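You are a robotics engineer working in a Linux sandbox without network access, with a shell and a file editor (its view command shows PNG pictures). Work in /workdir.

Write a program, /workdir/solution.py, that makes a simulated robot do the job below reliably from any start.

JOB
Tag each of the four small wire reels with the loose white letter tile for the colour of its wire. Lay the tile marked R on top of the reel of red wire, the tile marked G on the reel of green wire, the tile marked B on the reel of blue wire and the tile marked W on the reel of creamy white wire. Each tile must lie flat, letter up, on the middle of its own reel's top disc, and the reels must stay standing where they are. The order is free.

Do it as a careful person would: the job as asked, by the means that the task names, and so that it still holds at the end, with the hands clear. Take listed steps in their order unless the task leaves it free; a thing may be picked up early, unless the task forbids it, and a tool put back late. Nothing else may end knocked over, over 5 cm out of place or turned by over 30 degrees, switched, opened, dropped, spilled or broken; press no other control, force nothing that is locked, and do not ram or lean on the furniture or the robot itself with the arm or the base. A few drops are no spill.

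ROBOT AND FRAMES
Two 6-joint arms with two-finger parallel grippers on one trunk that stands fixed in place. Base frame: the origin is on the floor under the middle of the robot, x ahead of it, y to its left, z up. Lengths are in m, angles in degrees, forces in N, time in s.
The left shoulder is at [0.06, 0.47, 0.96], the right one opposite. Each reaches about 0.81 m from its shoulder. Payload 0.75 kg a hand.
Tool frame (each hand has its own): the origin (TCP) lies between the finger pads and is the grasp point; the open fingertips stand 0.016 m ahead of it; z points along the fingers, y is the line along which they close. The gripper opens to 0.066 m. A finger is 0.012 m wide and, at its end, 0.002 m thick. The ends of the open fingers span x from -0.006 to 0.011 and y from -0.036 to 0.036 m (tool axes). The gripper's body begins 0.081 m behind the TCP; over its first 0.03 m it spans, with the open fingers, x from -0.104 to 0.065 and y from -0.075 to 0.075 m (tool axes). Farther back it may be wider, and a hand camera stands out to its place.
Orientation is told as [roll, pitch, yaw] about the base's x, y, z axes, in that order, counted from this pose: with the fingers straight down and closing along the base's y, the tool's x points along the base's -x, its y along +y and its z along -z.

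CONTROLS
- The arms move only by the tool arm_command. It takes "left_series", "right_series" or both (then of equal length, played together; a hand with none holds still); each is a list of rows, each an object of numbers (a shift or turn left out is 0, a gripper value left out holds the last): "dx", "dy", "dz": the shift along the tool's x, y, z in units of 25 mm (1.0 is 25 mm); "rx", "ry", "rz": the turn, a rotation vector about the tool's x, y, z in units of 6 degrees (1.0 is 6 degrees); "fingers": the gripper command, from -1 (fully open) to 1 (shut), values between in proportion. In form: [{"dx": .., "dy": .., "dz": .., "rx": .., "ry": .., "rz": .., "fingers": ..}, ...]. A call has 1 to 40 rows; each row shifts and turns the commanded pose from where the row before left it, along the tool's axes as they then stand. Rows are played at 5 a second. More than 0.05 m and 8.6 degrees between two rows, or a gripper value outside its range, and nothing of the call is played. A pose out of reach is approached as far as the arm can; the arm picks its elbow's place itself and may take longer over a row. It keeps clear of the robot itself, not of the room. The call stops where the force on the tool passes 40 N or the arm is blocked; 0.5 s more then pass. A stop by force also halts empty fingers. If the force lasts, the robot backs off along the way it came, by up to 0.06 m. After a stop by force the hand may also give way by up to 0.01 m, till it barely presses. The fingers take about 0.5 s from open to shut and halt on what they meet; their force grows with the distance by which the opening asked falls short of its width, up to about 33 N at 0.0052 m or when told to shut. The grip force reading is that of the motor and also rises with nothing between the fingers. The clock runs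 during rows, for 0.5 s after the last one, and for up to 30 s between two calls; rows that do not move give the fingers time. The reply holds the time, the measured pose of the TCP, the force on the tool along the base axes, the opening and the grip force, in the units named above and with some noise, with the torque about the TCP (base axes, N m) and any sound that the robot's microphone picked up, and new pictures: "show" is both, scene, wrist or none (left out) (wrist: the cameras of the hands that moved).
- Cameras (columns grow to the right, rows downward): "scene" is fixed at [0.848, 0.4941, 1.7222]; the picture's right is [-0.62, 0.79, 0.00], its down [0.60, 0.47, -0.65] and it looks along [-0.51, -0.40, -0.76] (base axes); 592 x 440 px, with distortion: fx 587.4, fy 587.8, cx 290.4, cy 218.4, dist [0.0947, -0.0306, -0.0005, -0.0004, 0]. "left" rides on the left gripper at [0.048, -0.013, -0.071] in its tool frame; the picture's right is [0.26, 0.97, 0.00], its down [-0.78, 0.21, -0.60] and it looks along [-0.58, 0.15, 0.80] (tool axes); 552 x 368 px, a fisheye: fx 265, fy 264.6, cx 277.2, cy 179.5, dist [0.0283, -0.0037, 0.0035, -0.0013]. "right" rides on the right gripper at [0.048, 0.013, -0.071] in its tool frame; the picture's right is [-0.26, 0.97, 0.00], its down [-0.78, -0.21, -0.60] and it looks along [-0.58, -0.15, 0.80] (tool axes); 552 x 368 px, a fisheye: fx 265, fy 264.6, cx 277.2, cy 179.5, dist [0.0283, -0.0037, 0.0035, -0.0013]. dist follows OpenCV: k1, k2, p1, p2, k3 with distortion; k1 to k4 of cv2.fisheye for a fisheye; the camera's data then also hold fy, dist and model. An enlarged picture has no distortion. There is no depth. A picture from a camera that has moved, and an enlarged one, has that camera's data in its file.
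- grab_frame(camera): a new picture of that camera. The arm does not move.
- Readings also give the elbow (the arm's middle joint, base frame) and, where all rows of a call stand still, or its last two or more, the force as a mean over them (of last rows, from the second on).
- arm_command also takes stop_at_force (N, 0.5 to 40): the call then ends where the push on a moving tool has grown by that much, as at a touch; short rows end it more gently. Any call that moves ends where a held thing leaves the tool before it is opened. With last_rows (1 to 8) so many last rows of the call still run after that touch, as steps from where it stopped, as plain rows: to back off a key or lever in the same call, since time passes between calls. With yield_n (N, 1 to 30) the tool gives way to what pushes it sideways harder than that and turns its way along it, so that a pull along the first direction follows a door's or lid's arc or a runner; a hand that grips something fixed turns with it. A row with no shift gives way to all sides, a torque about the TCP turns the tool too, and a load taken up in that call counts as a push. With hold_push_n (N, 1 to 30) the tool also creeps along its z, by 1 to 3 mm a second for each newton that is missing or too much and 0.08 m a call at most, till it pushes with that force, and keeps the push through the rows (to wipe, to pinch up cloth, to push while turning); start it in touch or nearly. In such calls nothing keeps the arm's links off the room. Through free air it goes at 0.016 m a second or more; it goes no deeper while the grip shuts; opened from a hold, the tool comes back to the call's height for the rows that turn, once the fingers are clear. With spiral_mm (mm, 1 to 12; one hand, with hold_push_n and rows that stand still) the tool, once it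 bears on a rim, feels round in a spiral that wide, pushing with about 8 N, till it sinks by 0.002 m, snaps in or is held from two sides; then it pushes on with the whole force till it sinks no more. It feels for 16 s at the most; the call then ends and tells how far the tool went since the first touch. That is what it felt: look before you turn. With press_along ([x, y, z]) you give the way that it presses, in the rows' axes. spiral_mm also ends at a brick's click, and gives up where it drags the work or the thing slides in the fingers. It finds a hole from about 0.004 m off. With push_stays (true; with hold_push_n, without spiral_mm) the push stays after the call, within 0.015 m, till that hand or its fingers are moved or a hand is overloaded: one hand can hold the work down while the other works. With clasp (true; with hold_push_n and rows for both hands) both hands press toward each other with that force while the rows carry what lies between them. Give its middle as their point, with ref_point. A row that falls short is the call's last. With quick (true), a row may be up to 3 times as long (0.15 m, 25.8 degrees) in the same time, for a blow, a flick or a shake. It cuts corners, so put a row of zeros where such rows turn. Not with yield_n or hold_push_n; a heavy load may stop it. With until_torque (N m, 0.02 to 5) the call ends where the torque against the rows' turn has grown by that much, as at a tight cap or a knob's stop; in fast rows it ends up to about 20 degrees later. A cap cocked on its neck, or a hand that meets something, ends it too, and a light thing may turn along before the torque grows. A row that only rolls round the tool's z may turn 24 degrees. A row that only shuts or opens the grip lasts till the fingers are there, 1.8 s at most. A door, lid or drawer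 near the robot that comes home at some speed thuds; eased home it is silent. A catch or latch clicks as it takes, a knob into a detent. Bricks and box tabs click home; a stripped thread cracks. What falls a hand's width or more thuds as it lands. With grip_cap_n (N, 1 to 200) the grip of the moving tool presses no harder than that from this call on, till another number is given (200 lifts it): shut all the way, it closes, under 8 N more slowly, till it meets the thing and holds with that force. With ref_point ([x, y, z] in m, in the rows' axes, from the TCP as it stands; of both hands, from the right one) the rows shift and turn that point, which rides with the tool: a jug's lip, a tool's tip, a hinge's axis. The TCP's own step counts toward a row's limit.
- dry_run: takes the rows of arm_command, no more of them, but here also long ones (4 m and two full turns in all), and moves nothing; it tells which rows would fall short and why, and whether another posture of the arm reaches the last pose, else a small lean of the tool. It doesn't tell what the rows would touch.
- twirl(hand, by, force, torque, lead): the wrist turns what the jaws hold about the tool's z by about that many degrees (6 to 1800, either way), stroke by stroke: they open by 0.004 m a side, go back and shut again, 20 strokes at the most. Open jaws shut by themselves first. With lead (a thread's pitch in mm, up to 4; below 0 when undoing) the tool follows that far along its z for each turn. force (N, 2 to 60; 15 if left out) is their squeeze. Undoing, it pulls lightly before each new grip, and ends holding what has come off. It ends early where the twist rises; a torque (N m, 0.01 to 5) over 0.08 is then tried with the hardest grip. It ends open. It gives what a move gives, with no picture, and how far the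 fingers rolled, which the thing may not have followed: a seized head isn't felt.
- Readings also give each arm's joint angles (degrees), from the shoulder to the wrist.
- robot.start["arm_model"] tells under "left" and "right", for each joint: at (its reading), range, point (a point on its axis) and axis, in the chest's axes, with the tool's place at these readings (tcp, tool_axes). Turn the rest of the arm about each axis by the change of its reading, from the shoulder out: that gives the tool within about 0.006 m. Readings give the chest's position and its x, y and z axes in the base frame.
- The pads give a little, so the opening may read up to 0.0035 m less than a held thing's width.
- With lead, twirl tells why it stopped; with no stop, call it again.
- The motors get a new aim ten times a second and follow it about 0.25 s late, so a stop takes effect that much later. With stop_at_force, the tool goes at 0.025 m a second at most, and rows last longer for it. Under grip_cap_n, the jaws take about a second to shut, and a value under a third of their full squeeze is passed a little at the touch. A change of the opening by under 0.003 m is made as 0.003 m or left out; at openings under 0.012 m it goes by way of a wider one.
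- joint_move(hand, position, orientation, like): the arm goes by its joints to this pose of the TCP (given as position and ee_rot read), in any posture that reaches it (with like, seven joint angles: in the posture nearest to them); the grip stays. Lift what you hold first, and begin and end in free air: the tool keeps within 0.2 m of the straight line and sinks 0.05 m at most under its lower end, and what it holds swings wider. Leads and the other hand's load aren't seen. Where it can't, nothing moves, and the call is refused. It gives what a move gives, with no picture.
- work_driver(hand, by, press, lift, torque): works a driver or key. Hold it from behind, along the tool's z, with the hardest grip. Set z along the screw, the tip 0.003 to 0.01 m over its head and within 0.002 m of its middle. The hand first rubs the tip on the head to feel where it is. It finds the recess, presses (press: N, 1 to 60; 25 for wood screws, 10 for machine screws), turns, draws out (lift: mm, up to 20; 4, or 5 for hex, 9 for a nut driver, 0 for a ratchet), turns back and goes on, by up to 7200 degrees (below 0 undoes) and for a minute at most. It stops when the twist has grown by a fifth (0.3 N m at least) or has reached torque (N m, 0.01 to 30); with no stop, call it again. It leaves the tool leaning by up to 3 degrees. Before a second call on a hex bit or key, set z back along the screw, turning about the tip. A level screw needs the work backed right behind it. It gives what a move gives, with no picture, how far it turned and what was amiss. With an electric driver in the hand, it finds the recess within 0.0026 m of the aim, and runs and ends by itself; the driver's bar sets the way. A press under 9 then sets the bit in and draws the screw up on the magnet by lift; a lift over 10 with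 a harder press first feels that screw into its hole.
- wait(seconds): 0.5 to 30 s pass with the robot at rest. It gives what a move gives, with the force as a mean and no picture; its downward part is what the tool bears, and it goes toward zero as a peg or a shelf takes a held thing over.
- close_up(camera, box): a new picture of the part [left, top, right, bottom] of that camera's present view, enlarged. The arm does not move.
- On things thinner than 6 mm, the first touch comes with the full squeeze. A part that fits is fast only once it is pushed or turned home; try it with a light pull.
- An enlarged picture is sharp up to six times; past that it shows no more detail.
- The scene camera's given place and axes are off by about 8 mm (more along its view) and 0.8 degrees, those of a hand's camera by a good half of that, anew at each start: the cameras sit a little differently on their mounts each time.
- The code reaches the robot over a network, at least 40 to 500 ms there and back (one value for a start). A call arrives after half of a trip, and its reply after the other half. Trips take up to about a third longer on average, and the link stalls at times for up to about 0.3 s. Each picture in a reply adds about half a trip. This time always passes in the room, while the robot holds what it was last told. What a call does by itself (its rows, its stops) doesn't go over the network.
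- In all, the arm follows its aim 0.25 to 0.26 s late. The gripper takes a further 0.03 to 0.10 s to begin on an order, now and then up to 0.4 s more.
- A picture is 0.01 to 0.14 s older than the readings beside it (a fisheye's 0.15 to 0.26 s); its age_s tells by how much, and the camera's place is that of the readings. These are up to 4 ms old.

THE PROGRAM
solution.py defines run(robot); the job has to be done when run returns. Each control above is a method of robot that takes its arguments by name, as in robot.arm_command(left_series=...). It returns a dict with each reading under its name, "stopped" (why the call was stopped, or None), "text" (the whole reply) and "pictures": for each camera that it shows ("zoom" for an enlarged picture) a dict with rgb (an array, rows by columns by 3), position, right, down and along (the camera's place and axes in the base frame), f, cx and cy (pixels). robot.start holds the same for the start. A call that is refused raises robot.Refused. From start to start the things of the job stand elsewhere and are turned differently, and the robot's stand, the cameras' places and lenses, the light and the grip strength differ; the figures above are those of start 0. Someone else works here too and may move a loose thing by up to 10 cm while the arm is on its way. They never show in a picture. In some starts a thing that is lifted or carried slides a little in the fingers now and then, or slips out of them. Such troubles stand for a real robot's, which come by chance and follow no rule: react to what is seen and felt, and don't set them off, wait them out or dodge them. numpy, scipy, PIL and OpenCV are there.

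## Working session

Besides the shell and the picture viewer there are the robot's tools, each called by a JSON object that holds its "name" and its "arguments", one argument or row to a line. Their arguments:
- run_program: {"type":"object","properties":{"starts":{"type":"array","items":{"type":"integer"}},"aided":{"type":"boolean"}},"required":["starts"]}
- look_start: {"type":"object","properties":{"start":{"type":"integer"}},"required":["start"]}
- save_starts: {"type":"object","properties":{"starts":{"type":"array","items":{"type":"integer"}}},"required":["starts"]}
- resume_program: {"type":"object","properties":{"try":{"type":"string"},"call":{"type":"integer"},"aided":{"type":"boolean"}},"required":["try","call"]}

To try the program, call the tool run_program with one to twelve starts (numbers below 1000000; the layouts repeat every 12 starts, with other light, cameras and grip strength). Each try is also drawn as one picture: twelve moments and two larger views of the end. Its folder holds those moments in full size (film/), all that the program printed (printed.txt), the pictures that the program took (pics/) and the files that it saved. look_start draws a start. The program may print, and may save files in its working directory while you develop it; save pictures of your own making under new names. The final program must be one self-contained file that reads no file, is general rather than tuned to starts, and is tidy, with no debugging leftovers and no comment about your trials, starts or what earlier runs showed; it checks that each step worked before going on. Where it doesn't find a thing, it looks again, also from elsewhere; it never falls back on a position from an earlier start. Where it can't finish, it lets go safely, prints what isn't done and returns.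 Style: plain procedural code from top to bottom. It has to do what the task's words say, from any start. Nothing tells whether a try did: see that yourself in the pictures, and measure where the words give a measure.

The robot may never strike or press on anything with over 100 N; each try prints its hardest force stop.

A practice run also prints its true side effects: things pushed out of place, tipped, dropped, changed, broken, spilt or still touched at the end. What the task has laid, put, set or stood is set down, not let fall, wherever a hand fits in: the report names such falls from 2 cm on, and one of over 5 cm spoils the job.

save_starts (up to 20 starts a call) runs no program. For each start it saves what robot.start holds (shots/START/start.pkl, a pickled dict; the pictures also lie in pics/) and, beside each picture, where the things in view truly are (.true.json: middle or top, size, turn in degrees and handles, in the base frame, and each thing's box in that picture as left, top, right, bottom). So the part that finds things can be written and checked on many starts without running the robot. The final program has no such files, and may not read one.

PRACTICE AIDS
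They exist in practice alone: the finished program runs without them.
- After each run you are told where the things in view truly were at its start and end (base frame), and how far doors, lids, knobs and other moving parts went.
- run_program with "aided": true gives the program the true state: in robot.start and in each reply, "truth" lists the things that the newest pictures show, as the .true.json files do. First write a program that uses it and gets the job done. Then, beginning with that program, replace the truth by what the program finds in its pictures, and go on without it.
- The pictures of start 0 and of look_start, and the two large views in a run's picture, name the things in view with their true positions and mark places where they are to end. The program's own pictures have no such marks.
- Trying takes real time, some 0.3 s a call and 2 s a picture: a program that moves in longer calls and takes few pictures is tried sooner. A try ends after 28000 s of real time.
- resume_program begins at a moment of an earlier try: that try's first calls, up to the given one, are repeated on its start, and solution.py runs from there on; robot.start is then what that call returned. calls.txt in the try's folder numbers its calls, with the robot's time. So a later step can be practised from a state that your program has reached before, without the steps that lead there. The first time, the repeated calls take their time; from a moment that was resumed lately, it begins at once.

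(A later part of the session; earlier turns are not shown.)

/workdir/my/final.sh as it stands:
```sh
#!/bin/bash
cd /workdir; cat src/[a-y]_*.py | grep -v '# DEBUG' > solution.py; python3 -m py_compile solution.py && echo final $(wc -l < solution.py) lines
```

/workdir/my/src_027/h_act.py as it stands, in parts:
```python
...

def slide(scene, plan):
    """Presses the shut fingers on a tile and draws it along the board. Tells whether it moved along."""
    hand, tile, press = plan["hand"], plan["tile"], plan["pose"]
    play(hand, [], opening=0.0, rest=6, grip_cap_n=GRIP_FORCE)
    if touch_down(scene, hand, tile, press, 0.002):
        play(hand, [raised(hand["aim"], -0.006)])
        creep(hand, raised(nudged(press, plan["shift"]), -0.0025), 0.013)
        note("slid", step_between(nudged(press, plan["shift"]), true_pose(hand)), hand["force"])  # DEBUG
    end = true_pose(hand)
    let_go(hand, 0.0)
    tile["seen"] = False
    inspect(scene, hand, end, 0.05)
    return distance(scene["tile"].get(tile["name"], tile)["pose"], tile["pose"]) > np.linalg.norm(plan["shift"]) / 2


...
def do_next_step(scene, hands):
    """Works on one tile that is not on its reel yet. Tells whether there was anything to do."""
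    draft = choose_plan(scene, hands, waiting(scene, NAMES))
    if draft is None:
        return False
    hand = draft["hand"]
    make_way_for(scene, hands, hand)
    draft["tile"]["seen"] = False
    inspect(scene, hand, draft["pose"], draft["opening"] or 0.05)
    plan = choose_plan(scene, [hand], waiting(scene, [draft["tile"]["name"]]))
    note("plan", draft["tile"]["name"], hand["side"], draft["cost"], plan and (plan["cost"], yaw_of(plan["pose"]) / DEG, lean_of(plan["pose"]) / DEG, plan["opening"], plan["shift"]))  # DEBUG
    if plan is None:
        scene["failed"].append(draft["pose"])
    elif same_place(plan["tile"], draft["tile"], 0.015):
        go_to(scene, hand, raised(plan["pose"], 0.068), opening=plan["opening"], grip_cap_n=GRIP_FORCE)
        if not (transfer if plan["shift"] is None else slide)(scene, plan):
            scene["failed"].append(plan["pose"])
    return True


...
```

```bash
cd /workdir; sed -i '/^from scipy.optimize import linear_sum_assignment/d' src/a_base.py; sed -i 's/^def slide(scene, plan):/def slide_tile(scene, plan):/; s/is None else slide)(scene, plan)/is None else slide_tile)(scene, plan)/' src/h_act.py; grep -n '"white"' src/*.py my/dbg.py; grep -n "slide" my/dbg.py; grep -n "linear_sum" src/*.py my/dbg.py; my/final.sh; python3 my/lint.py | grep -v "shadows {'name'}"; grep -n -A14 "^def enter_on_map\|^def usual_colour" solution.py | head -60
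```

```text
src/b_vision.py:13:    return {"rgb": rgb, "blue": rgb[:, :, 2].copy(), "bright": rgb.max(axis=2), "white": whiteness(rgb),
src/b_vision.py:162:    values = sample(view["white" if kind == "tile" else "bright"], line)
final 1669 lines
unused globals {'run'}
reel_outline shadows {'top'}
find_things shadows {'half', 'name'}
long []
['            print("The robot refused a move:", refusal)', '    print("Not on their reels: tiles " + ", ".join(missing) if missing else "All four reels are tagged.")']
keys never read {'left', 'R', 'G', 'white', 'fingers', 'W', 'B'}
869:def usual_colour(scene, reel):
870-    """Records a reel's colour, and gives the one that was read most often at its place."""
871-    if reel["name"]:
872-        scene["colours"].append((reel["name"], reel["pose"]))
873-    names = [name for name, place in scene["colours"] if distance(place, reel["pose"]) < 0.025]
874-    return max(names, key=names.count, default=None)
875-
876-
877:def enter_on_map(scene, view, things):
878-    """Puts sightings on the map, unless it holds the same place from a much clearer one.
879-
880-    A tile that lies face down is taken for one that is missing.
881-    """
882-    for thing in things:
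883-        kind = thing["kind"]
884-        if kind == "reel":
885-            thing["name"] = usual_colour(scene, thing)
886-        elif thing["blank"] and not counterpart(scene, thing):
887-            thing["name"] = next((name for name in NAMES if not is_seen(scene, kind, name)), None)
888-        known = counterpart(scene, thing)
889-        away = np.linalg.norm(thing["pose"][:3, 3] - view["pose"][:3, 3])
890-        thing["quality"] = thing["pinned"] / away ** 2
891-        unmoved = known and same_place(known, thing, np.clip(0.09 * (away - 0.14), 0.0025, 0.012))
```

{"name": "run_program", "arguments": {
  "starts": [175,176,177,178,179,180,181,182,183,184,185,186]
}}

```text
start 175: the program ran to its end; ended at 441 s after 199 calls; force stops 0; side effects: none; picture: runs/028_start175/film.png
truly, at the start (base frame, m): letter tile middle [0.317, -0.128, 0.721], turned -88.0 degrees; wire reel middle [0.342, -0.229, 0.741], turned -86.0 degrees; letter tile middle [0.325, 0.011, 0.721], turned -90.0 degrees; wire reel middle [0.326, -0.04, 0.741], turned 24.0 degrees; letter tile middle [0.325, 0.065, 0.721], turned -90.0 degrees; wire reel middle [0.36, 0.12, 0.741], turned -90.0 degrees; letter tile middle [0.393, 0.212, 0.721], turned -80.0 degrees; wire reel middle [0.358, 0.304, 0.741], turned -94.0 degrees; piano great f key middle [0.496, 0.182, 0.819], turned to -0.0 degrees (shut 0.0, open 3.0); piano great g key middle [0.497, 0.157, 0.819], turned to -0.0 degrees (shut 0.0, open 3.0); piano great e key middle [0.497, 0.201, 0.819], turned to -0.0 degrees (shut 0.0, open 3.0); piano great a key middle [0.497, 0.132, 0.819], turned to -0.0 degrees (shut 0.0, open 3.0); piano great d key middle [0.499, 0.227, 0.819], turned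 to -0.0 degrees (shut 0.0, open 3.0); piano great b key middle [0.496, 0.107, 0.819], turned to -0.0 degrees (shut 0.0, open 3.0); piano great c key middle [0.497, 0.253, 0.819], turned to -0.0 degrees (shut 0.0, open 3.0); piano great f sharp key middle [0.533, 0.171, 0.827], turned to -0.0 degrees (shut 0.0, open 3.0)
truly, at the end (base frame, m): letter tile middle [0.343, -0.227, 0.764], turned -88.0 degrees; wire reel middle [0.342, -0.229, 0.741], turned -86.0 degrees; letter tile middle [0.326, -0.044, 0.764], turned -105.0 degrees; wire reel middle [0.327, -0.044, 0.741], turned 23.0 degrees; letter tile middle [0.361, 0.12, 0.764], turned -90.0 degrees; wire reel middle [0.36, 0.12, 0.741], turned -90.0 degrees; letter tile middle [0.36, 0.305, 0.764], turned -80.0 degrees; wire reel middle [0.358, 0.304, 0.741], turned -94.0 degrees; letter tile middle [0.381, -0.37, 0.897], turned -90.0 degrees; letter tile middle [0.381, -0.337, 0.897], turned -90.0 degrees; letter tile middle [0.381, -0.404, 0.897], turned -90.0 degrees; letter tile middle [0.381, -0.303, 0.897], turned -90.0 degrees; letter tile middle [0.381, -0.437, 0.897], turned -90.0 degrees; letter tile middle [0.381, -0.37, 0.828], turned -90.0 degrees; letter tile middle [0.381, -0.337, 0.828], turned -90.0 degrees; letter tile middle [0.381, -0.404, 0.828], turned -90.0 degrees
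truly, parts that move: piano great f key turns from 0 (shut) to 3 (open) degrees: -0 at the start, -0 to -0 on the way, -0 at the end; piano great g key turns from 0 (shut) to 3 (open) degrees: -0 at the start, -0 to -0 on the way, -0 at the end; piano great e key turns from 0 (shut) to 3 (open) degrees: -0 at the start, -0 to -0 on the way, -0 at the end; piano great a key turns from 0 (shut) to 3 (open) degrees: -0 at the start, -0 to -0 on the way, -0 at the end; piano great d key turns from 0 (shut) to 3 (open) degrees: -0 at the start, -0 to -0 on the way, -0 at the end; piano great b key turns from 0 (shut) to 3 (open) degrees: -0 at the start, -0 to -0 on the way, -0 at the end; piano great c key turns from 0 (shut) to 3 (open) degrees: -0 at the start, -0 to -0 on the way, -0 at the end; piano great f sharp key turns from 0 (shut) to 3 (open) degrees: -0 at the start, -0 to -0 on the way, -0 at the end
All four reels are tagged.

start 176: the program ran to its end; ended at 540 s after 280 calls; force stops 0; side effects: none; picture: runs/028_start176/film.png
truly, at the start (base frame, m): letter tile middle [0.401, -0.14, 0.721], turned 167.0 degrees; wire reel middle [0.38, -0.224, 0.741], turned -89.0 degrees; letter tile middle [0.375, 0.01, 0.721], turned -89.0 degrees; wire reel middle [0.389, -0.04, 0.741], turned -10.0 degrees; letter tile middle [0.375, 0.065, 0.721], turned -90.0 degrees; wire reel middle [0.41, 0.12, 0.741], turned -90.0 degrees; letter tile middle [0.372, 0.187, 0.721], turned 116.0 degrees; wire reel middle [0.38, 0.305, 0.741], turned 128.0 degrees; letter tile middle [0.432, -0.336, 0.897], turned -90.0 degrees; letter tile middle [0.432, -0.303, 0.828], turned -90.0 degrees; piano great f key middle [0.546, 0.182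, 0.819], turned to -0.0 degrees (shut 0.0, open 3.0); piano great g key middle [0.547, 0.157, 0.819], turned to -0.0 degrees (shut 0.0, open 3.0); piano great e key middle [0.547, 0.201, 0.819], turned to -0.0 degrees (shut 0.0, open 3.0); piano middle f key middle [0.546, -0.147, 0.819], turned to -0.0 degrees (shut 0.0, open 3.0); piano middle g key middle [0.547, -0.172, 0.819], turned to -0.0 degrees (shut 0.0, open 3.0); piano great a key middle [0.547, 0.132, 0.819], turned to -0.0 degrees (shut 0.0, open 3.0)
truly, at the end (base frame, m): letter tile middle [0.38, -0.224, 0.764], turned 107.0 degrees; wire reel middle [0.38, -0.224, 0.741], turned -89.0 degrees; letter tile middle [0.39, -0.046, 0.764], turned -84.0 degrees; wire reel middle [0.39, -0.044, 0.741], turned -10.0 degrees; letter tile middle [0.414, 0.12, 0.764], turned -90.0 degrees; wire reel middle [0.41, 0.12, 0.741], turned -90.0 degrees; letter tile middle [0.381, 0.306, 0.764], turned 101.0 degrees; wire reel middle [0.38, 0.305, 0.741], turned 128.0 degrees; letter tile middle [0.432, -0.37, 0.897], turned -90.0 degrees; letter tile middle [0.432, -0.336, 0.897], turned -90.0 degrees; letter tile middle [0.432, -0.403, 0.897], turned -90.0 degrees; letter tile middle [0.432, -0.303, 0.897], turned -90.0 degrees; letter tile middle [0.432, -0.437, 0.897], turned -90.0 degrees; letter tile middle [0.432, -0.37, 0.828], turned -90.0 degrees; letter tile middle [0.432, -0.336, 0.828], turned -90.0 degrees; letter tile middle [0.432, -0.403, 0.828], turned -90.0 degrees
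truly, parts that move: piano great f key turns from 0 (shut) to 3 (open) degrees: -0 at the start, -0 to -0 on the way, -0 at the end; piano great g key turns from 0 (shut) to 3 (open) degrees: -0 at the start, -0 to -0 on the way, -0 at the end; piano great e key turns from 0 (shut) to 3 (open) degrees: -0 at the start, -0 to -0 on the way, -0 at the end; piano middle f key turns from 0 (shut) to 3 (open) degrees: -0 at the start, -0 to -0 on the way, -0 at the end; piano middle g key turns from 0 (shut) to 3 (open) degrees: -0 at the start, -0 to -0 on the way, -0 at the end; piano great a key turns from 0 (shut) to 3 (open) degrees: -0 at the start, -0 to -0 on the way, -0 at the end; piano middle e key turns from 0 (shut) to 3 (open) degrees: -0 at the start, -0 to -0 on the way, -0 at the end; piano middle a key turns from 0 (shut) to 3 (open) degrees: -0 at the start, -0 to -0 on the way, -0 at the end
All four reels are tagged.

start 177: the simulator could not run this start; take another

start 178: the program ran to its end; ended at 391 s after 171 calls; force stops 0; side effects: none; picture: runs/028_start178/film.png
truly, at the start (base frame, m): letter tile middle [0.368, -0.126, 0.721], turned 90.0 degrees; wire reel middle [0.429, -0.221, 0.741], turned 6.0 degrees; letter tile middle [0.375, 0.01, 0.721], turned -90.0 degrees; wire reel middle [0.391, -0.062, 0.741], turned -58.0 degrees; letter tile middle [0.375, 0.065, 0.721], turned -90.0 degrees; wire reel middle [0.41, 0.12, 0.741], turned -90.0 degrees; letter tile middle [0.437, 0.223, 0.721], turned 68.0 degrees; wire reel middle [0.375, 0.314, 0.741], turned -63.0 degrees; letter tile middle [0.432, -0.303, 0.897], turned -90.0 degrees; letter tile middle [0.432, -0.303, 0.828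], turned -90.0 degrees; letter tile middle [0.432, -0.336, 0.897], turned -90.0 degrees; piano middle f key middle [0.546, -0.147, 0.819], turned to -0.0 degrees (shut 0.0, open 3.0); piano middle g key middle [0.547, -0.172, 0.819], turned to -0.0 degrees (shut 0.0, open 3.0); piano middle e key middle [0.547, -0.128, 0.819], turned to -0.0 degrees (shut 0.0, open 3.0); piano middle a key middle [0.547, -0.198, 0.819], turned to -0.0 degrees (shut 0.0, open 3.0); piano middle d key middle [0.549, -0.102, 0.819], turned to -0.0 degrees (shut 0.0, open 3.0)
truly, at the end (base frame, m): letter tile middle [0.429, -0.223, 0.764], turned 29.0 degrees; wire reel middle [0.429, -0.221, 0.741], turned 6.0 degrees; letter tile middle [0.392, -0.064, 0.764], turned -91.0 degrees; wire reel middle [0.391, -0.062, 0.741], turned -58.0 degrees; letter tile middle [0.411, 0.12, 0.764], turned -90.0 degrees; wire reel middle [0.41, 0.12, 0.741], turned -90.0 degrees; letter tile middle [0.375, 0.315, 0.764], turned 84.0 degrees; wire reel middle [0.375, 0.314, 0.741], turned -63.0 degrees; letter tile middle [0.432, -0.37, 0.897], turned -90.0 degrees; letter tile middle [0.432, -0.336, 0.897], turned -90.0 degrees; letter tile middle [0.432, -0.403, 0.897], turned -90.0 degrees; letter tile middle [0.432, -0.303, 0.897], turned -90.0 degrees; letter tile middle [0.432, -0.437, 0.897], turned -90.0 degrees; letter tile middle [0.432, -0.37, 0.828], turned -90.0 degrees; letter tile middle [0.432, -0.336, 0.828], turned -90.0 degrees; letter tile middle [0.432, -0.403, 0.828], turned -90.0 degrees
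truly, parts that move: piano middle f key turns from 0 (shut) to 3 (open) degrees: -0 at the start, -0 to -0 on the way, -0 at the end; piano middle g key turns from 0 (shut) to 3 (open) degrees: -0 at the start, -0 to -0 on the way, -0 at the end; piano middle e key turns from 0 (shut) to 3 (open) degrees: -0 at the start, -0 to -0 on the way, -0 at the end; piano middle a key turns from 0 (shut) to 3 (open) degrees: -0 at the start, -0 to -0 on the way, -0 at the end; piano middle d key turns from 0 (shut) to 3 (open) degrees: -0 at the start, -0 to -0 on the way, -0 at the end; piano great b key turns from 0 (shut) to 3 (open) degrees: -0 at the start, -0 to -0 on the way, -0 at the end; piano small c key turns from 0 (shut) to 3 (open) degrees: -0 at the start, -0 to -0 on the way, -0 at the end; piano small b key turns from 0 (shut) to 3 (open) degrees: -0 at the start, -0 to -0 on the way, -0 at the end
All four reels are tagged.

start 179: the program ran to its end; ended at 604 s after 299 calls; force stops 0; side effects: none; picture: runs/028_start179/film.png
truly, at the start (base frame, m): letter tile middle [0.418, -0.119, 0.721], turned -102.0 degrees; wire reel middle [0.368, -0.246, 0.741], turned -100.0 degrees; letter tile middle [0.375, 0.01, 0.721], turned -90.0 degrees; wire reel middle [0.427, -0.045, 0.741], turned 80.0 degrees; letter tile middle [0.375, 0.065, 0.721], turned -90.0 degrees; wire reel middle [0.41, 0.12, 0.741], turned -90.0 degrees; letter tile middle [0.392, 0.218, 0.721], turned -168.0 degrees; wire reel middle [0.389, 0.317, 0.741], turned 2.0 degrees; piano great c key middle [0.547, 0.253, 0.819], turned to -0.0 degrees (shut 0.0, open 3.0); piano great d key middle [0.549, 0.227, 0.819], turned to -0.0 degrees (shut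 0.0, open 3.0); piano contra b key middle [0.546, 0.271, 0.819], turned to -0.0 degrees (shut 0.0, open 3.0); piano great e key middle [0.547, 0.201, 0.819], turned to -0.0 degrees (shut 0.0, open 3.0); piano contra a key middle [0.547, 0.297, 0.819], turned to -0.0 degrees (shut 0.0, open 3.0); piano great f key middle [0.546, 0.182, 0.819], turned to -0.0 degrees (shut 0.0, open 3.0); piano great c sharp key middle [0.583, 0.241, 0.827], turned to -0.0 degrees (shut 0.0, open 3.0); piano great d sharp key middle [0.583, 0.213, 0.827], turned to -0.0 degrees (shut 0.0, open 3.0)
truly, at the end (base frame, m): letter tile middle [0.368, -0.247, 0.764], turned -54.0 degrees; wire reel middle [0.368, -0.246, 0.741], turned -100.0 degrees; letter tile middle [0.428, -0.046, 0.764], turned -90.0 degrees; wire reel middle [0.427, -0.045, 0.741], turned 80.0 degrees; letter tile middle [0.412, 0.121, 0.764], turned -89.0 degrees; wire reel middle [0.41, 0.12, 0.741], turned -90.0 degrees; letter tile middle [0.39, 0.316, 0.764], turned -137.0 degrees; wire reel middle [0.389, 0.317, 0.741], turned 2.0 degrees; letter tile middle [0.431, -0.37, 0.897], turned -90.0 degrees; letter tile middle [0.431, -0.337, 0.897], turned -90.0 degrees; letter tile middle [0.431, -0.404, 0.897], turned -90.0 degrees; letter tile middle [0.431, -0.303, 0.897], turned -90.0 degrees; letter tile middle [0.431, -0.437, 0.897], turned -90.0 degrees; letter tile middle [0.431, -0.37, 0.828], turned -90.0 degrees; letter tile middle [0.431, -0.337, 0.828], turned -90.0 degrees; letter tile middle [0.431, -0.404, 0.828], turned -90.0 degrees
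truly, parts that move: piano great c key turns from 0 (shut) to 3 (open) degrees: -0 at the start, -0 to -0 on the way, -0 at the end; piano great d key turns from 0 (shut) to 3 (open) degrees: -0 at the start, -0 to -0 on the way, -0 at the end; piano contra b key turns from 0 (shut) to 3 (open) degrees: -0 at the start, -0 to -0 on the way, -0 at the end; piano great e key turns from 0 (shut) to 3 (open) degrees: -0 at the start, -0 to -0 on the way, -0 at the end; piano contra a key turns from 0 (shut) to 3 (open) degrees: -0 at the start, -0 to -0 on the way, -0 at the end; piano great f key turns from 0 (shut) to 3 (open) degrees: -0 at the start, -0 to -0 on the way, -0 at the end; piano great c sharp key turns from 0 (shut) to 3 (open) degrees: -0 at the start, -0 to -0 on the way, -0 at the end; piano great d sharp key turns from 0 (shut) to 3 (open) degrees: -0 at the start, -0 to -0 on the way, -0 at the end
All four reels are tagged.

start 180: the program ran to its end; ended at 420 s after 208 calls; force stops 0; side effects: none; picture: runs/028_start180/film.png
truly, at the start (base frame, m): letter tile middle [0.38, -0.12, 0.721], turned -90.0 degrees; wire reel middle [0.38, -0.204, 0.741], turned 177.0 degrees; letter tile middle [0.375, 0.01, 0.721], turned -90.0 degrees; wire reel middle [0.392, -0.047, 0.741], turned -167.0 degrees; letter tile middle [0.375, 0.065, 0.721], turned -90.0 degrees; wire reel middle [0.41, 0.12, 0.741], turned -90.0 degrees; letter tile middle [0.389, 0.184, 0.721], turned 134.0 degrees; wire reel middle [0.375, 0.281, 0.741], turned -98.0 degrees; piano contra b key middle [0.546, 0.272, 0.819], turned to -0.0 degrees (shut 0.0, open 3.0); piano contra a key middle [0.547, 0.297, 0.819], turned to -0.0 degrees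 (shut 0.0, open 3.0); piano great c key middle [0.547, 0.253, 0.819], turned to -0.0 degrees (shut 0.0, open 3.0); piano contra g key middle [0.547, 0.322, 0.819], turned to -0.0 degrees (shut 0.0, open 3.0); piano great d key middle [0.549, 0.227, 0.819], turned to -0.0 degrees (shut 0.0, open 3.0); piano contra a sharp key middle [0.583, 0.282, 0.827], turned to -0.0 degrees (shut 0.0, open 3.0); piano contra f key middle [0.546, 0.347, 0.819], turned to -0.0 degrees (shut 0.0, open 3.0); piano great e key middle [0.547, 0.201, 0.819], turned to -0.0 degrees (shut 0.0, open 3.0)
truly, at the end (base frame, m): letter tile middle [0.381, -0.205, 0.764], turned -90.0 degrees; wire reel middle [0.38, -0.204, 0.741], turned 177.0 degrees; letter tile middle [0.421, -0.061, 0.764], turned -90.0 degrees; wire reel middle [0.419, -0.06, 0.741], turned -168.0 degrees; letter tile middle [0.412, 0.119, 0.764], turned -89.0 degrees; wire reel middle [0.41, 0.12, 0.741], turned -90.0 degrees; letter tile middle [0.375, 0.282, 0.764], turned 119.0 degrees; wire reel middle [0.375, 0.281, 0.741], turned -98.0 degrees; letter tile middle [0.432, -0.37, 0.897], turned -90.0 degrees; letter tile middle [0.432, -0.336, 0.897], turned -90.0 degrees; letter tile middle [0.432, -0.403, 0.897], turned -90.0 degrees; letter tile middle [0.432, -0.303, 0.897], turned -90.0 degrees; letter tile middle [0.432, -0.437, 0.897], turned -90.0 degrees; letter tile middle [0.432, -0.37, 0.828], turned -90.0 degrees; letter tile middle [0.432, -0.336, 0.828], turned -90.0 degrees; letter tile middle [0.432, -0.403, 0.828], turned -90.0 degrees
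truly, parts that move: piano contra b key turns from 0 (shut) to 3 (open) degrees: -0 at the start, -0 to -0 on the way, -0 at the end; piano contra a key turns from 0 (shut) to 3 (open) degrees: -0 at the start, -0 to -0 on the way, -0 at the end; piano great c key turns from 0 (shut) to 3 (open) degrees: -0 at the start, -0 to -0 on the way, -0 at the end; piano contra g key turns from 0 (shut) to 3 (open) degrees: -0 at the start, -0 to -0 on the way, -0 at the end; piano great d key turns from 0 (shut) to 3 (open) degrees: -0 at the start, -0 to -0 on the way, -0 at the end; piano contra a sharp key turns from 0 (shut) to 3 (open) degrees: -0 at the start, -0 to -0 on the way, -0 at the end; piano contra f key turns from 0 (shut) to 3 (open) degrees: -0 at the start, -0 to -0 on the way, -0 at the end; piano great e key turns from 0 (shut) to 3 (open) degrees: -0 at the start, -0 to -0 on the way, -0 at the end
All four reels are tagged.

start 181: the program ran to its end; ended at 479 s after 227 calls; force stops 0; side effects: none; picture: runs/028_start181/film.png
truly, at the start (base frame, m): letter tile middle [0.33, -0.07, 0.721], turned -90.0 degrees; wire reel middle [0.332, -0.16, 0.741], turned 50.0 degrees; letter tile middle [0.325, 0.06, 0.721], turned -90.0 degrees; wire reel middle [0.368, -0.01, 0.741], turned -83.0 degrees; letter tile middle [0.307, 0.148, 0.721], turned -168.0 degrees; wire reel middle [0.378, 0.175, 0.741], turned -178.0 degrees; letter tile middle [0.32, 0.238, 0.721], turned 40.0 degrees; wire reel middle [0.378, 0.361, 0.741], turned -162.0 degrees; piano contra b key middle [0.496, 0.322, 0.819], turned to -0.0 degrees (shut 0.0, open 3.0); piano great c key middle [0.497, 0.303, 0.819], turned to -0.0 degrees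 (shut 0.0, open 3.0); piano contra a key middle [0.497, 0.347, 0.819], turned to -0.0 degrees (shut 0.0, open 3.0); piano great d key middle [0.499, 0.277, 0.819], turned to -0.0 degrees (shut 0.0, open 3.0); piano contra g key middle [0.497, 0.372, 0.819], turned to -0.0 degrees (shut 0.0, open 3.0); piano great e key middle [0.497, 0.251, 0.819], turned to -0.0 degrees (shut 0.0, open 3.0); piano contra f key middle [0.496, 0.397, 0.819], turned to -0.0 degrees (shut 0.0, open 3.0); piano contra a sharp key middle [0.533, 0.332, 0.827], turned to -0.0 degrees (shut 0.0, open 3.0)
truly, at the end (base frame, m): letter tile middle [0.333, -0.161, 0.764], turned -91.0 degrees; wire reel middle [0.332, -0.16, 0.741], turned 50.0 degrees; letter tile middle [0.369, -0.009, 0.764], turned -90.0 degrees; wire reel middle [0.368, -0.01, 0.741], turned -83.0 degrees; letter tile middle [0.38, 0.175, 0.764], turned -107.0 degrees; wire reel middle [0.378, 0.175, 0.741], turned -178.0 degrees; letter tile middle [0.378, 0.361, 0.764], turned 85.0 degrees; wire reel middle [0.378, 0.361, 0.741], turned -162.0 degrees; letter tile middle [0.382, -0.353, 0.897], turned -90.0 degrees; letter tile middle [0.382, -0.387, 0.897], turned -90.0 degrees; letter tile middle [0.382, -0.32, 0.897], turned -90.0 degrees; letter tile middle [0.382, -0.353, 0.828], turned -90.0 degrees; letter tile middle [0.382, -0.32, 0.828], turned -90.0 degrees; light box middle [0.395, -0.383, 0.829], turned -90.0 degrees; letter tile middle [0.382, -0.353, 0.758], turned -90.0 degrees; star tile middle [0.382, -0.387, 0.758], turned -90.0 degrees
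truly, parts that move: piano contra b key turns from 0 (shut) to 3 (open) degrees: -0 at the start, -0 to -0 on the way, -0 at the end; piano great c key turns from 0 (shut) to 3 (open) degrees: -0 at the start, -0 to -0 on the way, -0 at the end; piano contra a key turns from 0 (shut) to 3 (open) degrees: -0 at the start, -0 to -0 on the way, -0 at the end; piano great d key turns from 0 (shut) to 3 (open) degrees: -0 at the start, -0 to -0 on the way, -0 at the end; piano contra g key turns from 0 (shut) to 3 (open) degrees: -0 at the start, -0 to -0 on the way, -0 at the end; piano great e key turns from 0 (shut) to 3 (open) degrees: -0 at the start, -0 to -0 on the way, -0 at the end; piano contra f key turns from 0 (shut) to 3 (open) degrees: -0 at the start, -0 to -0 on the way, -0 at the end; piano contra a sharp key turns from 0 (shut) to 3 (open) degrees: -0 at the start, -0 to -0 on the way, -0 at the end
All four reels are tagged.

start 182: the program ran to its end; ended at 402 s after 174 calls; force stops 0; side effects: none; picture: runs/028_start182/film.png
truly, at the start (base frame, m): letter tile middle [0.43, -0.12, 0.721], turned -90.0 degrees; wire reel middle [0.483, -0.205, 0.741], turned 175.0 degrees; letter tile middle [0.425, 0.01, 0.721], turned -90.0 degrees; wire reel middle [0.447, -0.05, 0.741], turned -67.0 degrees; letter tile middle [0.425, 0.065, 0.721], turned -90.0 degrees; wire reel middle [0.46, 0.12, 0.741], turned -90.0 degrees; letter tile middle [0.446, 0.194, 0.721], turned 38.0 degrees; wire reel middle [0.429, 0.293, 0.741], turned -69.0 degrees; letter tile middle [0.481, -0.303, 0.897], turned -90.0 degrees; piano middle f key middle [0.596, -0.147, 0.819], turned to -0.0 degrees (shut 0.0, open 3.0); letter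 tile middle [0.481, -0.337, 0.897], turned -90.0 degrees; piano middle e key middle [0.597, -0.128, 0.819], turned to -0.0 degrees (shut 0.0, open 3.0); piano middle d key middle [0.599, -0.103, 0.819], turned to -0.0 degrees (shut 0.0, open 3.0); piano middle g key middle [0.597, -0.172, 0.819], turned to -0.0 degrees (shut 0.0, open 3.0); piano middle c key middle [0.597, -0.077, 0.819], turned to -0.0 degrees (shut 0.0, open 3.0); piano middle a key middle [0.597, -0.198, 0.819], turned to -0.0 degrees (shut 0.0, open 3.0)
truly, at the end (base frame, m): letter tile middle [0.485, -0.206, 0.764], turned -91.0 degrees; wire reel middle [0.483, -0.205, 0.741], turned 175.0 degrees; letter tile middle [0.448, -0.051, 0.764], turned -90.0 degrees; wire reel middle [0.447, -0.05, 0.741], turned -67.0 degrees; letter tile middle [0.461, 0.119, 0.764], turned -89.0 degrees; wire reel middle [0.46, 0.12, 0.741], turned -90.0 degrees; letter tile middle [0.43, 0.292, 0.764], turned 53.0 degrees; wire reel middle [0.429, 0.293, 0.741], turned -69.0 degrees; letter tile middle [0.481, -0.37, 0.897], turned -90.0 degrees; letter tile middle [0.481, -0.337, 0.897], turned -90.0 degrees; letter tile middle [0.481, -0.404, 0.897], turned -90.0 degrees; letter tile middle [0.481, -0.303, 0.897], turned -90.0 degrees; letter tile middle [0.481, -0.437, 0.897], turned -90.0 degrees; guitar high e tuning peg middle [0.31, 0.658, 0.972], turned to -0.0 degrees (shut -1080.0, open 1080.0); letter tile middle [0.481, -0.37, 0.828], turned -90.0 degrees; guitar b tuning peg middle [0.329, 0.662, 1.006], turned to -0.0 degrees (shut -1080.0, open 1080.0)
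truly, parts that move: piano middle f key turns from 0 (shut) to 3 (open) degrees: -0 at the start, -0 to -0 on the way, -0 at the end; piano middle e key turns from 0 (shut) to 3 (open) degrees: -0 at the start, -0 to -0 on the way, -0 at the end; piano middle d key turns from 0 (shut) to 3 (open) degrees: -0 at the start, -0 to -0 on the way, -0 at the end; piano middle g key turns from 0 (shut) to 3 (open) degrees: -0 at the start, -0 to -0 on the way, -0 at the end; piano middle c key turns from 0 (shut) to 3 (open) degrees: -0 at the start, -0 to -0 on the way, -0 at the end; piano middle a key turns from 0 (shut) to 3 (open) degrees: -0 at the start, -0 to -0 on the way, -0 at the end; guitar high e tuning peg turns from -1080 (shut) to 1080 (open) degrees: -0 at the start, -0 to -0 on the way, -0 at the end; guitar b tuning peg turns from -1080 (shut) to 1080 (open) degrees: -0 at the start, -0 to -0 on the way, -0 at the end
All four reels are tagged.

start 183: the program ran to its end; ended at 657 s after 310 calls; force stops 0; side effects: none; picture: runs/028_start183/film.png
truly, at the start (base frame, m): letter tile middle [0.426, -0.135, 0.721], turned -99.0 degrees; wire reel middle [0.4, -0.216, 0.741], turned -152.0 degrees; letter tile middle [0.36, -0.009, 0.721], turned 2.0 degrees; wire reel middle [0.433, -0.054, 0.741], turned 105.0 degrees; letter tile middle [0.375, 0.065, 0.721], turned -90.0 degrees; wire reel middle [0.383, 0.128, 0.741], turned 90.0 degrees; letter tile middle [0.397, 0.2, 0.721], turned -49.0 degrees; wire reel middle [0.385, 0.306, 0.741], turned -27.0 degrees; piano great e key middle [0.547, 0.201, 0.819], turned to -0.0 degrees (shut 0.0, open 3.0); piano great f key middle [0.546, 0.182, 0.819], turned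 to -0.0 degrees (shut 0.0, open 3.0); piano great d key middle [0.549, 0.227, 0.819], turned to -0.0 degrees (shut 0.0, open 3.0); piano great g key middle [0.547, 0.157, 0.819], turned to -0.0 degrees (shut 0.0, open 3.0); piano great c key middle [0.547, 0.253, 0.819], turned to -0.0 degrees (shut 0.0, open 3.0); piano contra b key middle [0.546, 0.271, 0.819], turned to -0.0 degrees (shut 0.0, open 3.0); piano great a key middle [0.547, 0.132, 0.819], turned to -0.0 degrees (shut 0.0, open 3.0); piano great d sharp key middle [0.583, 0.213, 0.827], turned to -0.0 degrees (shut 0.0, open 3.0)
truly, at the end (base frame, m): letter tile middle [0.4, -0.215, 0.764], turned -84.0 degrees; wire reel middle [0.4, -0.216, 0.741], turned -152.0 degrees; letter tile middle [0.434, -0.054, 0.764], turned -88.0 degrees; wire reel middle [0.433, -0.054, 0.741], turned 105.0 degrees; letter tile middle [0.384, 0.129, 0.764], turned -90.0 degrees; wire reel middle [0.383, 0.128, 0.741], turned 90.0 degrees; letter tile middle [0.387, 0.307, 0.764], turned -66.0 degrees; wire reel middle [0.385, 0.306, 0.741], turned -27.0 degrees; letter tile middle [0.431, -0.37, 0.897], turned -90.0 degrees; letter tile middle [0.431, -0.337, 0.897], turned -90.0 degrees; letter tile middle [0.431, -0.404, 0.897], turned -90.0 degrees; letter tile middle [0.431, -0.303, 0.897], turned -90.0 degrees; letter tile middle [0.431, -0.437, 0.897], turned -90.0 degrees; letter tile middle [0.431, -0.37, 0.828], turned -90.0 degrees; letter tile middle [0.431, -0.337, 0.828], turned -90.0 degrees; letter tile middle [0.431, -0.404, 0.828], turned -90.0 degrees
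truly, parts that move: piano great e key turns from 0 (shut) to 3 (open) degrees: -0 at the start, -0 to -0 on the way, -0 at the end; piano great f key turns from 0 (shut) to 3 (open) degrees: -0 at the start, -0 to -0 on the way, -0 at the end; piano great d key turns from 0 (shut) to 3 (open) degrees: -0 at the start, -0 to -0 on the way, -0 at the end; piano great g key turns from 0 (shut) to 3 (open) degrees: -0 at the start, -0 to -0 on the way, -0 at the end; piano great c key turns from 0 (shut) to 3 (open) degrees: -0 at the start, -0 to -0 on the way, -0 at the end; piano contra b key turns from 0 (shut) to 3 (open) degrees: -0 at the start, -0 to -0 on the way, -0 at the end; piano great a key turns from 0 (shut) to 3 (open) degrees: -0 at the start, -0 to -0 on the way, -0 at the end; piano great d sharp key turns from 0 (shut) to 3 (open) degrees: -0 at the start, -0 to -0 on the way, -0 at the end
All four reels are tagged.

start 184: the program ran to its end; ended at 606 s after 302 calls; force stops 0; side effects: none; picture: runs/028_start184/film.png
truly, at the start (base frame, m): letter tile middle [0.33, -0.12, 0.721], turned -90.0 degrees; wire reel middle [0.371, -0.188, 0.741], turned -165.0 degrees; letter tile middle [0.325, 0.01, 0.721], turned -90.0 degrees; wire reel middle [0.347, -0.047, 0.741], turned 74.0 degrees; letter tile middle [0.325, 0.065, 0.721], turned -90.0 degrees; wire reel middle [0.319, 0.123, 0.741], turned 88.0 degrees; letter tile middle [0.338, 0.221, 0.721], turned -114.0 degrees; wire reel middle [0.335, 0.303, 0.741], turned 92.0 degrees; piano contra g key middle [0.497, 0.322, 0.819], turned to -0.0 degrees (shut 0.0, open 3.0); piano contra a key middle [0.497, 0.297, 0.819], turned to -0.0 degrees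 (shut 0.0, open 3.0); piano contra f key middle [0.496, 0.347, 0.819], turned to -0.0 degrees (shut 0.0, open 3.0); piano contra b key middle [0.496, 0.271, 0.819], turned to -0.0 degrees (shut 0.0, open 3.0); piano contra g sharp key middle [0.533, 0.309, 0.827], turned to -0.0 degrees (shut 0.0, open 3.0); piano contra f sharp key middle [0.533, 0.336, 0.827], turned to -0.0 degrees (shut 0.0, open 3.0); piano contra e key middle [0.497, 0.366, 0.819], turned to -0.0 degrees (shut 0.0, open 3.0); piano contra a sharp key middle [0.533, 0.282, 0.827], turned to -0.0 degrees (shut 0.0, open 3.0)
truly, at the end (base frame, m): letter tile middle [0.334, -0.23, 0.764], turned -76.0 degrees; wire reel middle [0.334, -0.23, 0.741], turned -166.0 degrees; letter tile middle [0.348, -0.048, 0.764], turned -90.0 degrees; wire reel middle [0.347, -0.047, 0.741], turned 74.0 degrees; letter tile middle [0.319, 0.122, 0.764], turned -90.0 degrees; wire reel middle [0.319, 0.123, 0.741], turned 88.0 degrees; letter tile middle [0.337, 0.302, 0.764], turned -99.0 degrees; wire reel middle [0.335, 0.303, 0.741], turned 92.0 degrees; letter tile middle [0.381, -0.37, 0.897], turned -90.0 degrees; letter tile middle [0.381, -0.337, 0.897], turned -90.0 degrees; letter tile middle [0.381, -0.404, 0.897], turned -90.0 degrees; letter tile middle [0.381, -0.303, 0.897], turned -90.0 degrees; letter tile middle [0.381, -0.437, 0.897], turned -90.0 degrees; letter tile middle [0.381, -0.37, 0.828], turned -90.0 degrees; letter tile middle [0.381, -0.337, 0.828], turned -90.0 degrees; letter tile middle [0.381, -0.404, 0.828], turned -90.0 degrees
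truly, parts that move: piano contra g key turns from 0 (shut) to 3 (open) degrees: -0 at the start, -0 to -0 on the way, -0 at the end; piano contra a key turns from 0 (shut) to 3 (open) degrees: -0 at the start, -0 to -0 on the way, -0 at the end; piano contra f key turns from 0 (shut) to 3 (open) degrees: -0 at the start, -0 to -0 on the way, -0 at the end; piano contra b key turns from 0 (shut) to 3 (open) degrees: -0 at the start, -0 to -0 on the way, -0 at the end; piano contra g sharp key turns from 0 (shut) to 3 (open) degrees: -0 at the start, -0 to -0 on the way, -0 at the end; piano contra f sharp key turns from 0 (shut) to 3 (open) degrees: -0 at the start, -0 to -0 on the way, -0 at the end; piano contra e key turns from 0 (shut) to 3 (open) degrees: -0 at the start, -0 to -0 on the way, -0 at the end; piano contra a sharp key turns from 0 (shut) to 3 (open) degrees: -0 at the start, -0 to -0 on the way, -0 at the end
All four reels are tagged.

start 185: the program ran to its end; ended at 510 s after 215 calls; force stops 0; side effects: none; picture: runs/028_start185/film.png
truly, at the start (base frame, m): letter tile middle [0.38, -0.07, 0.721], turned -90.0 degrees; wire reel middle [0.391, -0.161, 0.741], turned 29.0 degrees; letter tile middle [0.375, 0.06, 0.721], turned -90.0 degrees; wire reel middle [0.426, 0.004, 0.741], turned 70.0 degrees; letter tile middle [0.375, 0.115, 0.721], turned -90.0 degrees; wire reel middle [0.432, 0.174, 0.741], turned 11.0 degrees; letter tile middle [0.373, 0.264, 0.721], turned -119.0 degrees; wire reel middle [0.433, 0.354, 0.741], turned 100.0 degrees; letter tile middle [0.432, -0.253, 0.897], turned -90.0 degrees; letter tile middle [0.432, -0.286, 0.897], turned -90.0 degrees; letter tile middle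 [0.432, -0.253, 0.828], turned -90.0 degrees; piano contra b key middle [0.546, 0.322, 0.819], turned to -0.0 degrees (shut 0.0, open 3.0); piano middle g key middle [0.547, -0.122, 0.819], turned to -0.0 degrees (shut 0.0, open 3.0); piano middle f key middle [0.546, -0.097, 0.819], turned to -0.0 degrees (shut 0.0, open 3.0); piano great c key middle [0.547, 0.303, 0.819], turned to -0.0 degrees (shut 0.0, open 3.0); piano contra a key middle [0.547, 0.347, 0.819], turned to -0.0 degrees (shut 0.0, open 3.0)
truly, at the end (base frame, m): letter tile middle [0.391, -0.161, 0.764], turned -90.0 degrees; wire reel middle [0.391, -0.161, 0.741], turned 29.0 degrees; letter tile middle [0.426, 0.003, 0.764], turned -105.0 degrees; wire reel middle [0.426, 0.004, 0.741], turned 70.0 degrees; letter tile middle [0.433, 0.176, 0.764], turned -90.0 degrees; wire reel middle [0.432, 0.174, 0.741], turned 11.0 degrees; letter tile middle [0.435, 0.353, 0.764], turned -88.0 degrees; wire reel middle [0.433, 0.354, 0.741], turned 100.0 degrees; letter tile middle [0.432, -0.353, 0.897], turned -90.0 degrees; letter tile middle [0.432, -0.387, 0.897], turned -90.0 degrees; letter tile middle [0.432, -0.32, 0.897], turned -90.0 degrees; letter tile middle [0.432, -0.353, 0.828], turned -90.0 degrees; letter tile middle [0.432, -0.32, 0.828], turned -90.0 degrees; light box middle [0.445, -0.383, 0.829], turned -90.0 degrees; letter tile middle [0.432, -0.253, 0.828], turned -90.0 degrees; letter tile middle [0.432, -0.353, 0.758], turned -90.0 degrees
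truly, parts that move: piano contra b key turns from 0 (shut) to 3 (open) degrees: -0 at the start, -0 to -0 on the way, -0 at the end; piano middle g key turns from 0 (shut) to 3 (open) degrees: -0 at the start, -0 to -0 on the way, -0 at the end; piano middle f key turns from 0 (shut) to 3 (open) degrees: -0 at the start, -0 to -0 on the way, -0 at the end; piano great c key turns from 0 (shut) to 3 (open) degrees: -0 at the start, -0 to -0 on the way, -0 at the end; piano contra a key turns from 0 (shut) to 3 (open) degrees: -0 at the start, -0 to -0 on the way, -0 at the end; piano middle a key turns from 0 (shut) to 3 (open) degrees: -0 at the start, -0 to -0 on the way, -0 at the end; piano middle e key turns from 0 (shut) to 3 (open) degrees: -0 at the start, -0 to -0 on the way, -0 at the end; piano middle b key turns from 0 (shut) to 3 (open) degrees: -0 at the start, -0 to -0 on the way, -0 at the end
All four reels are tagged.

start 186: the program ran to its end; ended at 490 s after 271 calls; force stops 0; side effects: none; picture: runs/028_start186/film.png
truly, at the start (base frame, m): letter tile middle [0.33, -0.07, 0.721], turned -90.0 degrees; wire reel middle [0.346, -0.162, 0.741], turned -39.0 degrees; letter tile middle [0.325, 0.061, 0.721], turned -89.0 degrees; wire reel middle [0.346, 0.01, 0.741], turned 74.0 degrees; letter tile middle [0.325, 0.115, 0.721], turned -90.0 degrees; wire reel middle [0.374, 0.172, 0.741], turned 93.0 degrees; letter tile middle [0.345, 0.262, 0.721], turned 100.0 degrees; wire reel middle [0.363, 0.367, 0.741], turned 85.0 degrees; piano contra f key middle [0.496, 0.397, 0.819], turned to -0.0 degrees (shut 0.0, open 3.0); piano contra e key middle [0.497, 0.416, 0.819], turned to -0.0 degrees (shut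 0.0, open 3.0); piano contra g key middle [0.497, 0.372, 0.819], turned to -0.0 degrees (shut 0.0, open 3.0); piano contra d key middle [0.499, 0.442, 0.819], turned to -0.0 degrees (shut 0.0, open 3.0); piano contra a key middle [0.497, 0.347, 0.819], turned to -0.0 degrees (shut 0.0, open 3.0); piano contra f sharp key middle [0.533, 0.386, 0.827], turned to -0.0 degrees (shut 0.0, open 3.0); piano contra d sharp key middle [0.533, 0.427, 0.827], turned to -0.0 degrees (shut 0.0, open 3.0); piano contra c key middle [0.497, 0.467, 0.819], turned to -0.0 degrees (shut 0.0, open 3.0)
truly, at the end (base frame, m): letter tile middle [0.347, -0.163, 0.764], turned -91.0 degrees; wire reel middle [0.346, -0.162, 0.741], turned -39.0 degrees; letter tile middle [0.347, 0.004, 0.764], turned -89.0 degrees; wire reel middle [0.347, 0.006, 0.741], turned 73.0 degrees; letter tile middle [0.374, 0.173, 0.764], turned -90.0 degrees; wire reel middle [0.374, 0.172, 0.741], turned 93.0 degrees; letter tile middle [0.365, 0.366, 0.764], turned 100.0 degrees; wire reel middle [0.363, 0.367, 0.741], turned 85.0 degrees; letter tile middle [0.381, -0.354, 0.897], turned -90.0 degrees; letter tile middle [0.381, -0.387, 0.897], turned -90.0 degrees; letter tile middle [0.381, -0.32, 0.897], turned -90.0 degrees; letter tile middle [0.381, -0.354, 0.828], turned -90.0 degrees; letter tile middle [0.381, -0.32, 0.828], turned -90.0 degrees; light box middle [0.395, -0.383, 0.829], turned -90.0 degrees; letter tile middle [0.381, -0.253, 0.828], turned -90.0 degrees; letter tile middle [0.381, -0.354, 0.758], turned -90.0 degrees
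truly, parts that move: piano contra f key turns from 0 (shut) to 3 (open) degrees: -0 at the start, -0 to -0 on the way, -0 at the end; piano contra e key turns from 0 (shut) to 3 (open) degrees: -0 at the start, -0 to -0 on the way, -0 at the end; piano contra g key turns from 0 (shut) to 3 (open) degrees: -0 at the start, -0 to -0 on the way, -0 at the end; piano contra d key turns from 0 (shut) to 3 (open) degrees: -0 at the start, -0 to -0 on the way, -0 at the end; piano contra a key turns from 0 (shut) to 3 (open) degrees: -0 at the start, -0 to -0 on the way, -0 at the end; piano contra f sharp key turns from 0 (shut) to 3 (open) degrees: -0 at the start, -0 to -0 on the way, -0 at the end; piano contra d sharp key turns from 0 (shut) to 3 (open) degrees: -0 at the start, -0 to -0 on the way, -0 at the end; piano contra c key turns from 0 (shut) to 3 (open) degrees: -0 at the start, -0 to -0 on the way, -0 at the end
All four reels are tagged.
```

View /workdir/runs/028_start184/film.png

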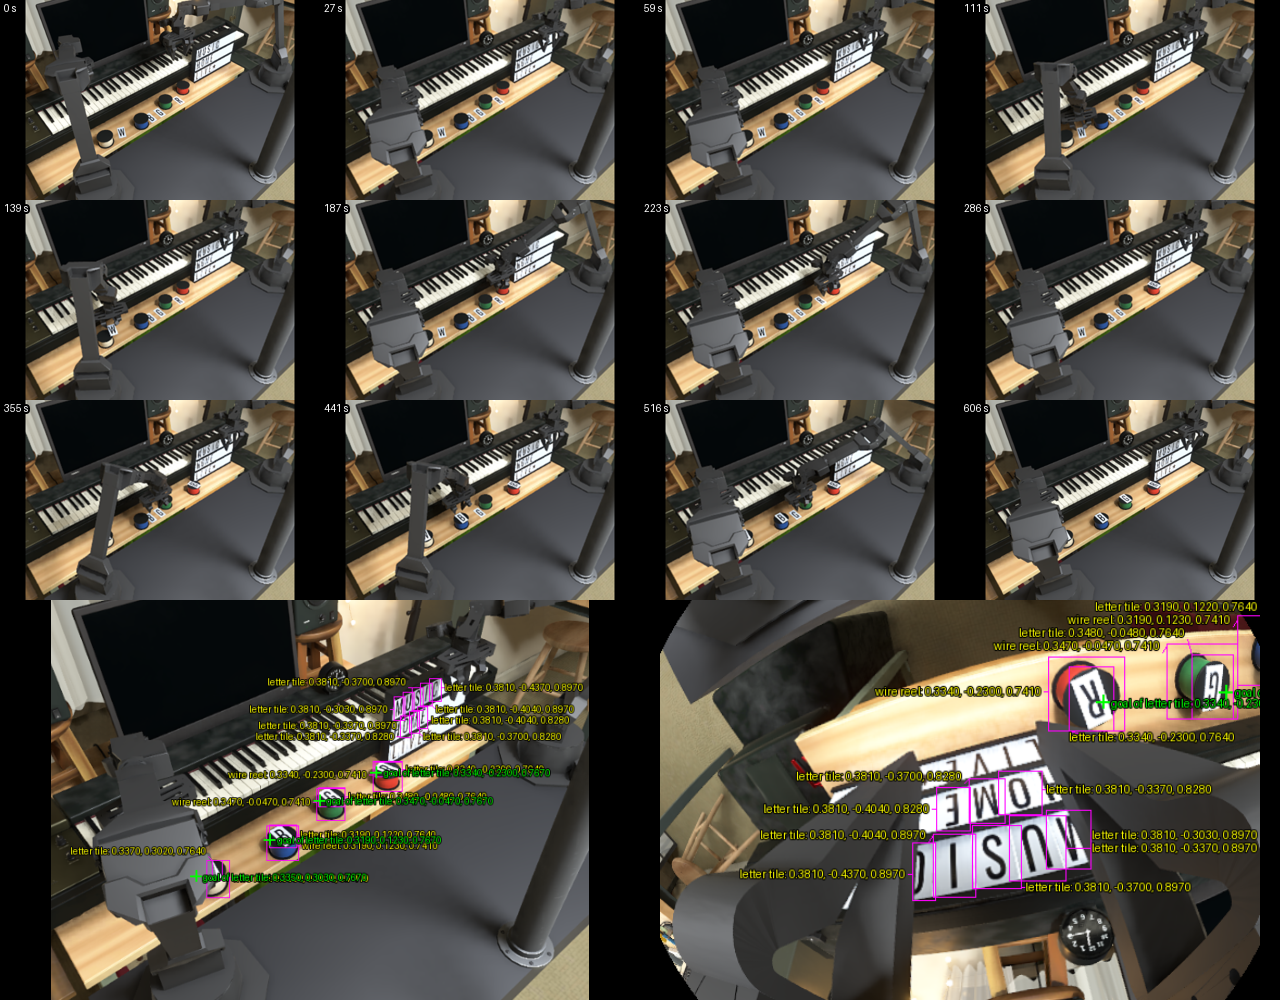

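```bash
cd /workdir; rm -rf my/src_028; cp -r src my/src_028; cp solution.py my/sol_028.py; ls runs/028_start184/pics | wc -l; ls runs/028_start184/pics | head -8; grep -l "left the tool" runs/028_*/calls.txt runs/028_*/printed.txt; awk '{n=substr($1,2)+0} (n>=118 && n<=179)' runs/025_start164/log.txt | grep -E "down|slid|look|set" | cut -c1-150
```

```text
186
000_left.json
000_left.png
000_right.json
000_right.png
000_scene.json
000_scene.png
005_left.json
005_left.png
#118 look left rB:0.81/39 rG:0.86/20 tG:1.00/35 tB^:1.00/36 [4.2, 4.4, -5.7, 1.3, -0.5, -1.1] [-0.4, 0.5, -0.3, -0.1, 1.2, -1.7]
#122 down 0.052 [0.8, 0.4, 52.6, -0.3, -0.1, 0.2] [1.8, -3.6, 4.9]
#124 down 0.035 [-0.6, 1.6, 34.7, 0.1, 0.4, 0.1] [-2.4, 4.3, 5.5]
#126 down 0.02 [0.6, 1.0, 19.4, 0.3, 0.2, 0.4] [-6.8, 14.2, 5.5]
#128 down 0.01 [0.9, -1.1, 11.2, -0.4, -0.3, -0.4] [0.9, -3.4, 5.3]
#130 down 0.004 [-0.1, 0.2, 3.7, -0.1, 0.2, 0.1] [-4.1, 8.1, 5.1]
#132 down -0.0025 [-0.5, 0.6, -0.1, -0.1, -0.0, -0.7] [-7.8, 13.5, 7.8]
#136 slid [0.3, -1.1, -0.1, -0.1, -0.3, 0.0] [8.5, -15.3, -1.8]
#145 look left rB:0.87/37 rG:0.89/17 tB^:0.99/34 tG:1.00/35 [3.6, 4.7, -5.9, 1.2, -0.6, -1.3] [-0.4, 0.5, -0.2, -0.0, 1.1, -1.7]
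#147 look left rG:1.00/29 rB:0.86/19 tR:1.00/11 tG:1.00/35 tNone^:1.00/11 tNone^:1.00/13 rW:0.93/23 [2.9, 3.0, -4.3, 1.6, -0.2, -1.3] [-0.4, 0.5, -0.2
#150 down 0.052 [0.7, -0.3, 53.6, -0.3, -0.3, 0.2] [2.1, -4.4, 5.3]
#152 down 0.035 [-0.1, -0.2, 34.7, -0.3, -0.1, 0.1] [0.9, -4.9, 5.0]
#154 down 0.02 [-0.2, 1.4, 19.3, 0.5, 0.2, 0.0] [-7.6, 11.9, 4.6]
#156 down 0.01 [0.9, 0.2, 9.7, -0.1, -0.2, 0.1] [-1.3, 1.1, 5.5]
#158 down 0.004 [-0.2, 0.6, 3.7, 0.3, 0.1, -0.2] [-8.2, 12.4, 5.7]
#160 down -0.0025 [0.3, -1.7, -1.0, -0.3, -0.2, -0.0] [-3.1, 5.7, 8.3]
#166 look left rG:0.99/39 rB:1.00/11 rW:0.97/25 [1.8, 2.5, -3.7, 1.6, -0.2, -1.3] [-0.4, 0.5, -0.2, 0.0, 1.1, -1.7]
#173 set [-0.0, -0.6, 6.1, 0.2, 0.2, -0.1] [-0.0064, -0.0001, 0.0015]
#174 set down [-0.8, 1.1, -0.3, 0.2, 0.1, -0.0] [16.3, -26.9, -4.6]
#179 look left rB:0.89/45 rG:0.93/46 rR:0.99/29 tB^:1.00/36 tG^:1.00/35 tR:1.00/27 [2.8, 3.7, -5.2, 1.5, -0.2, -1.2] [-0.4, 0.5, -0.3, -0.0, 1.2, -1.7
```

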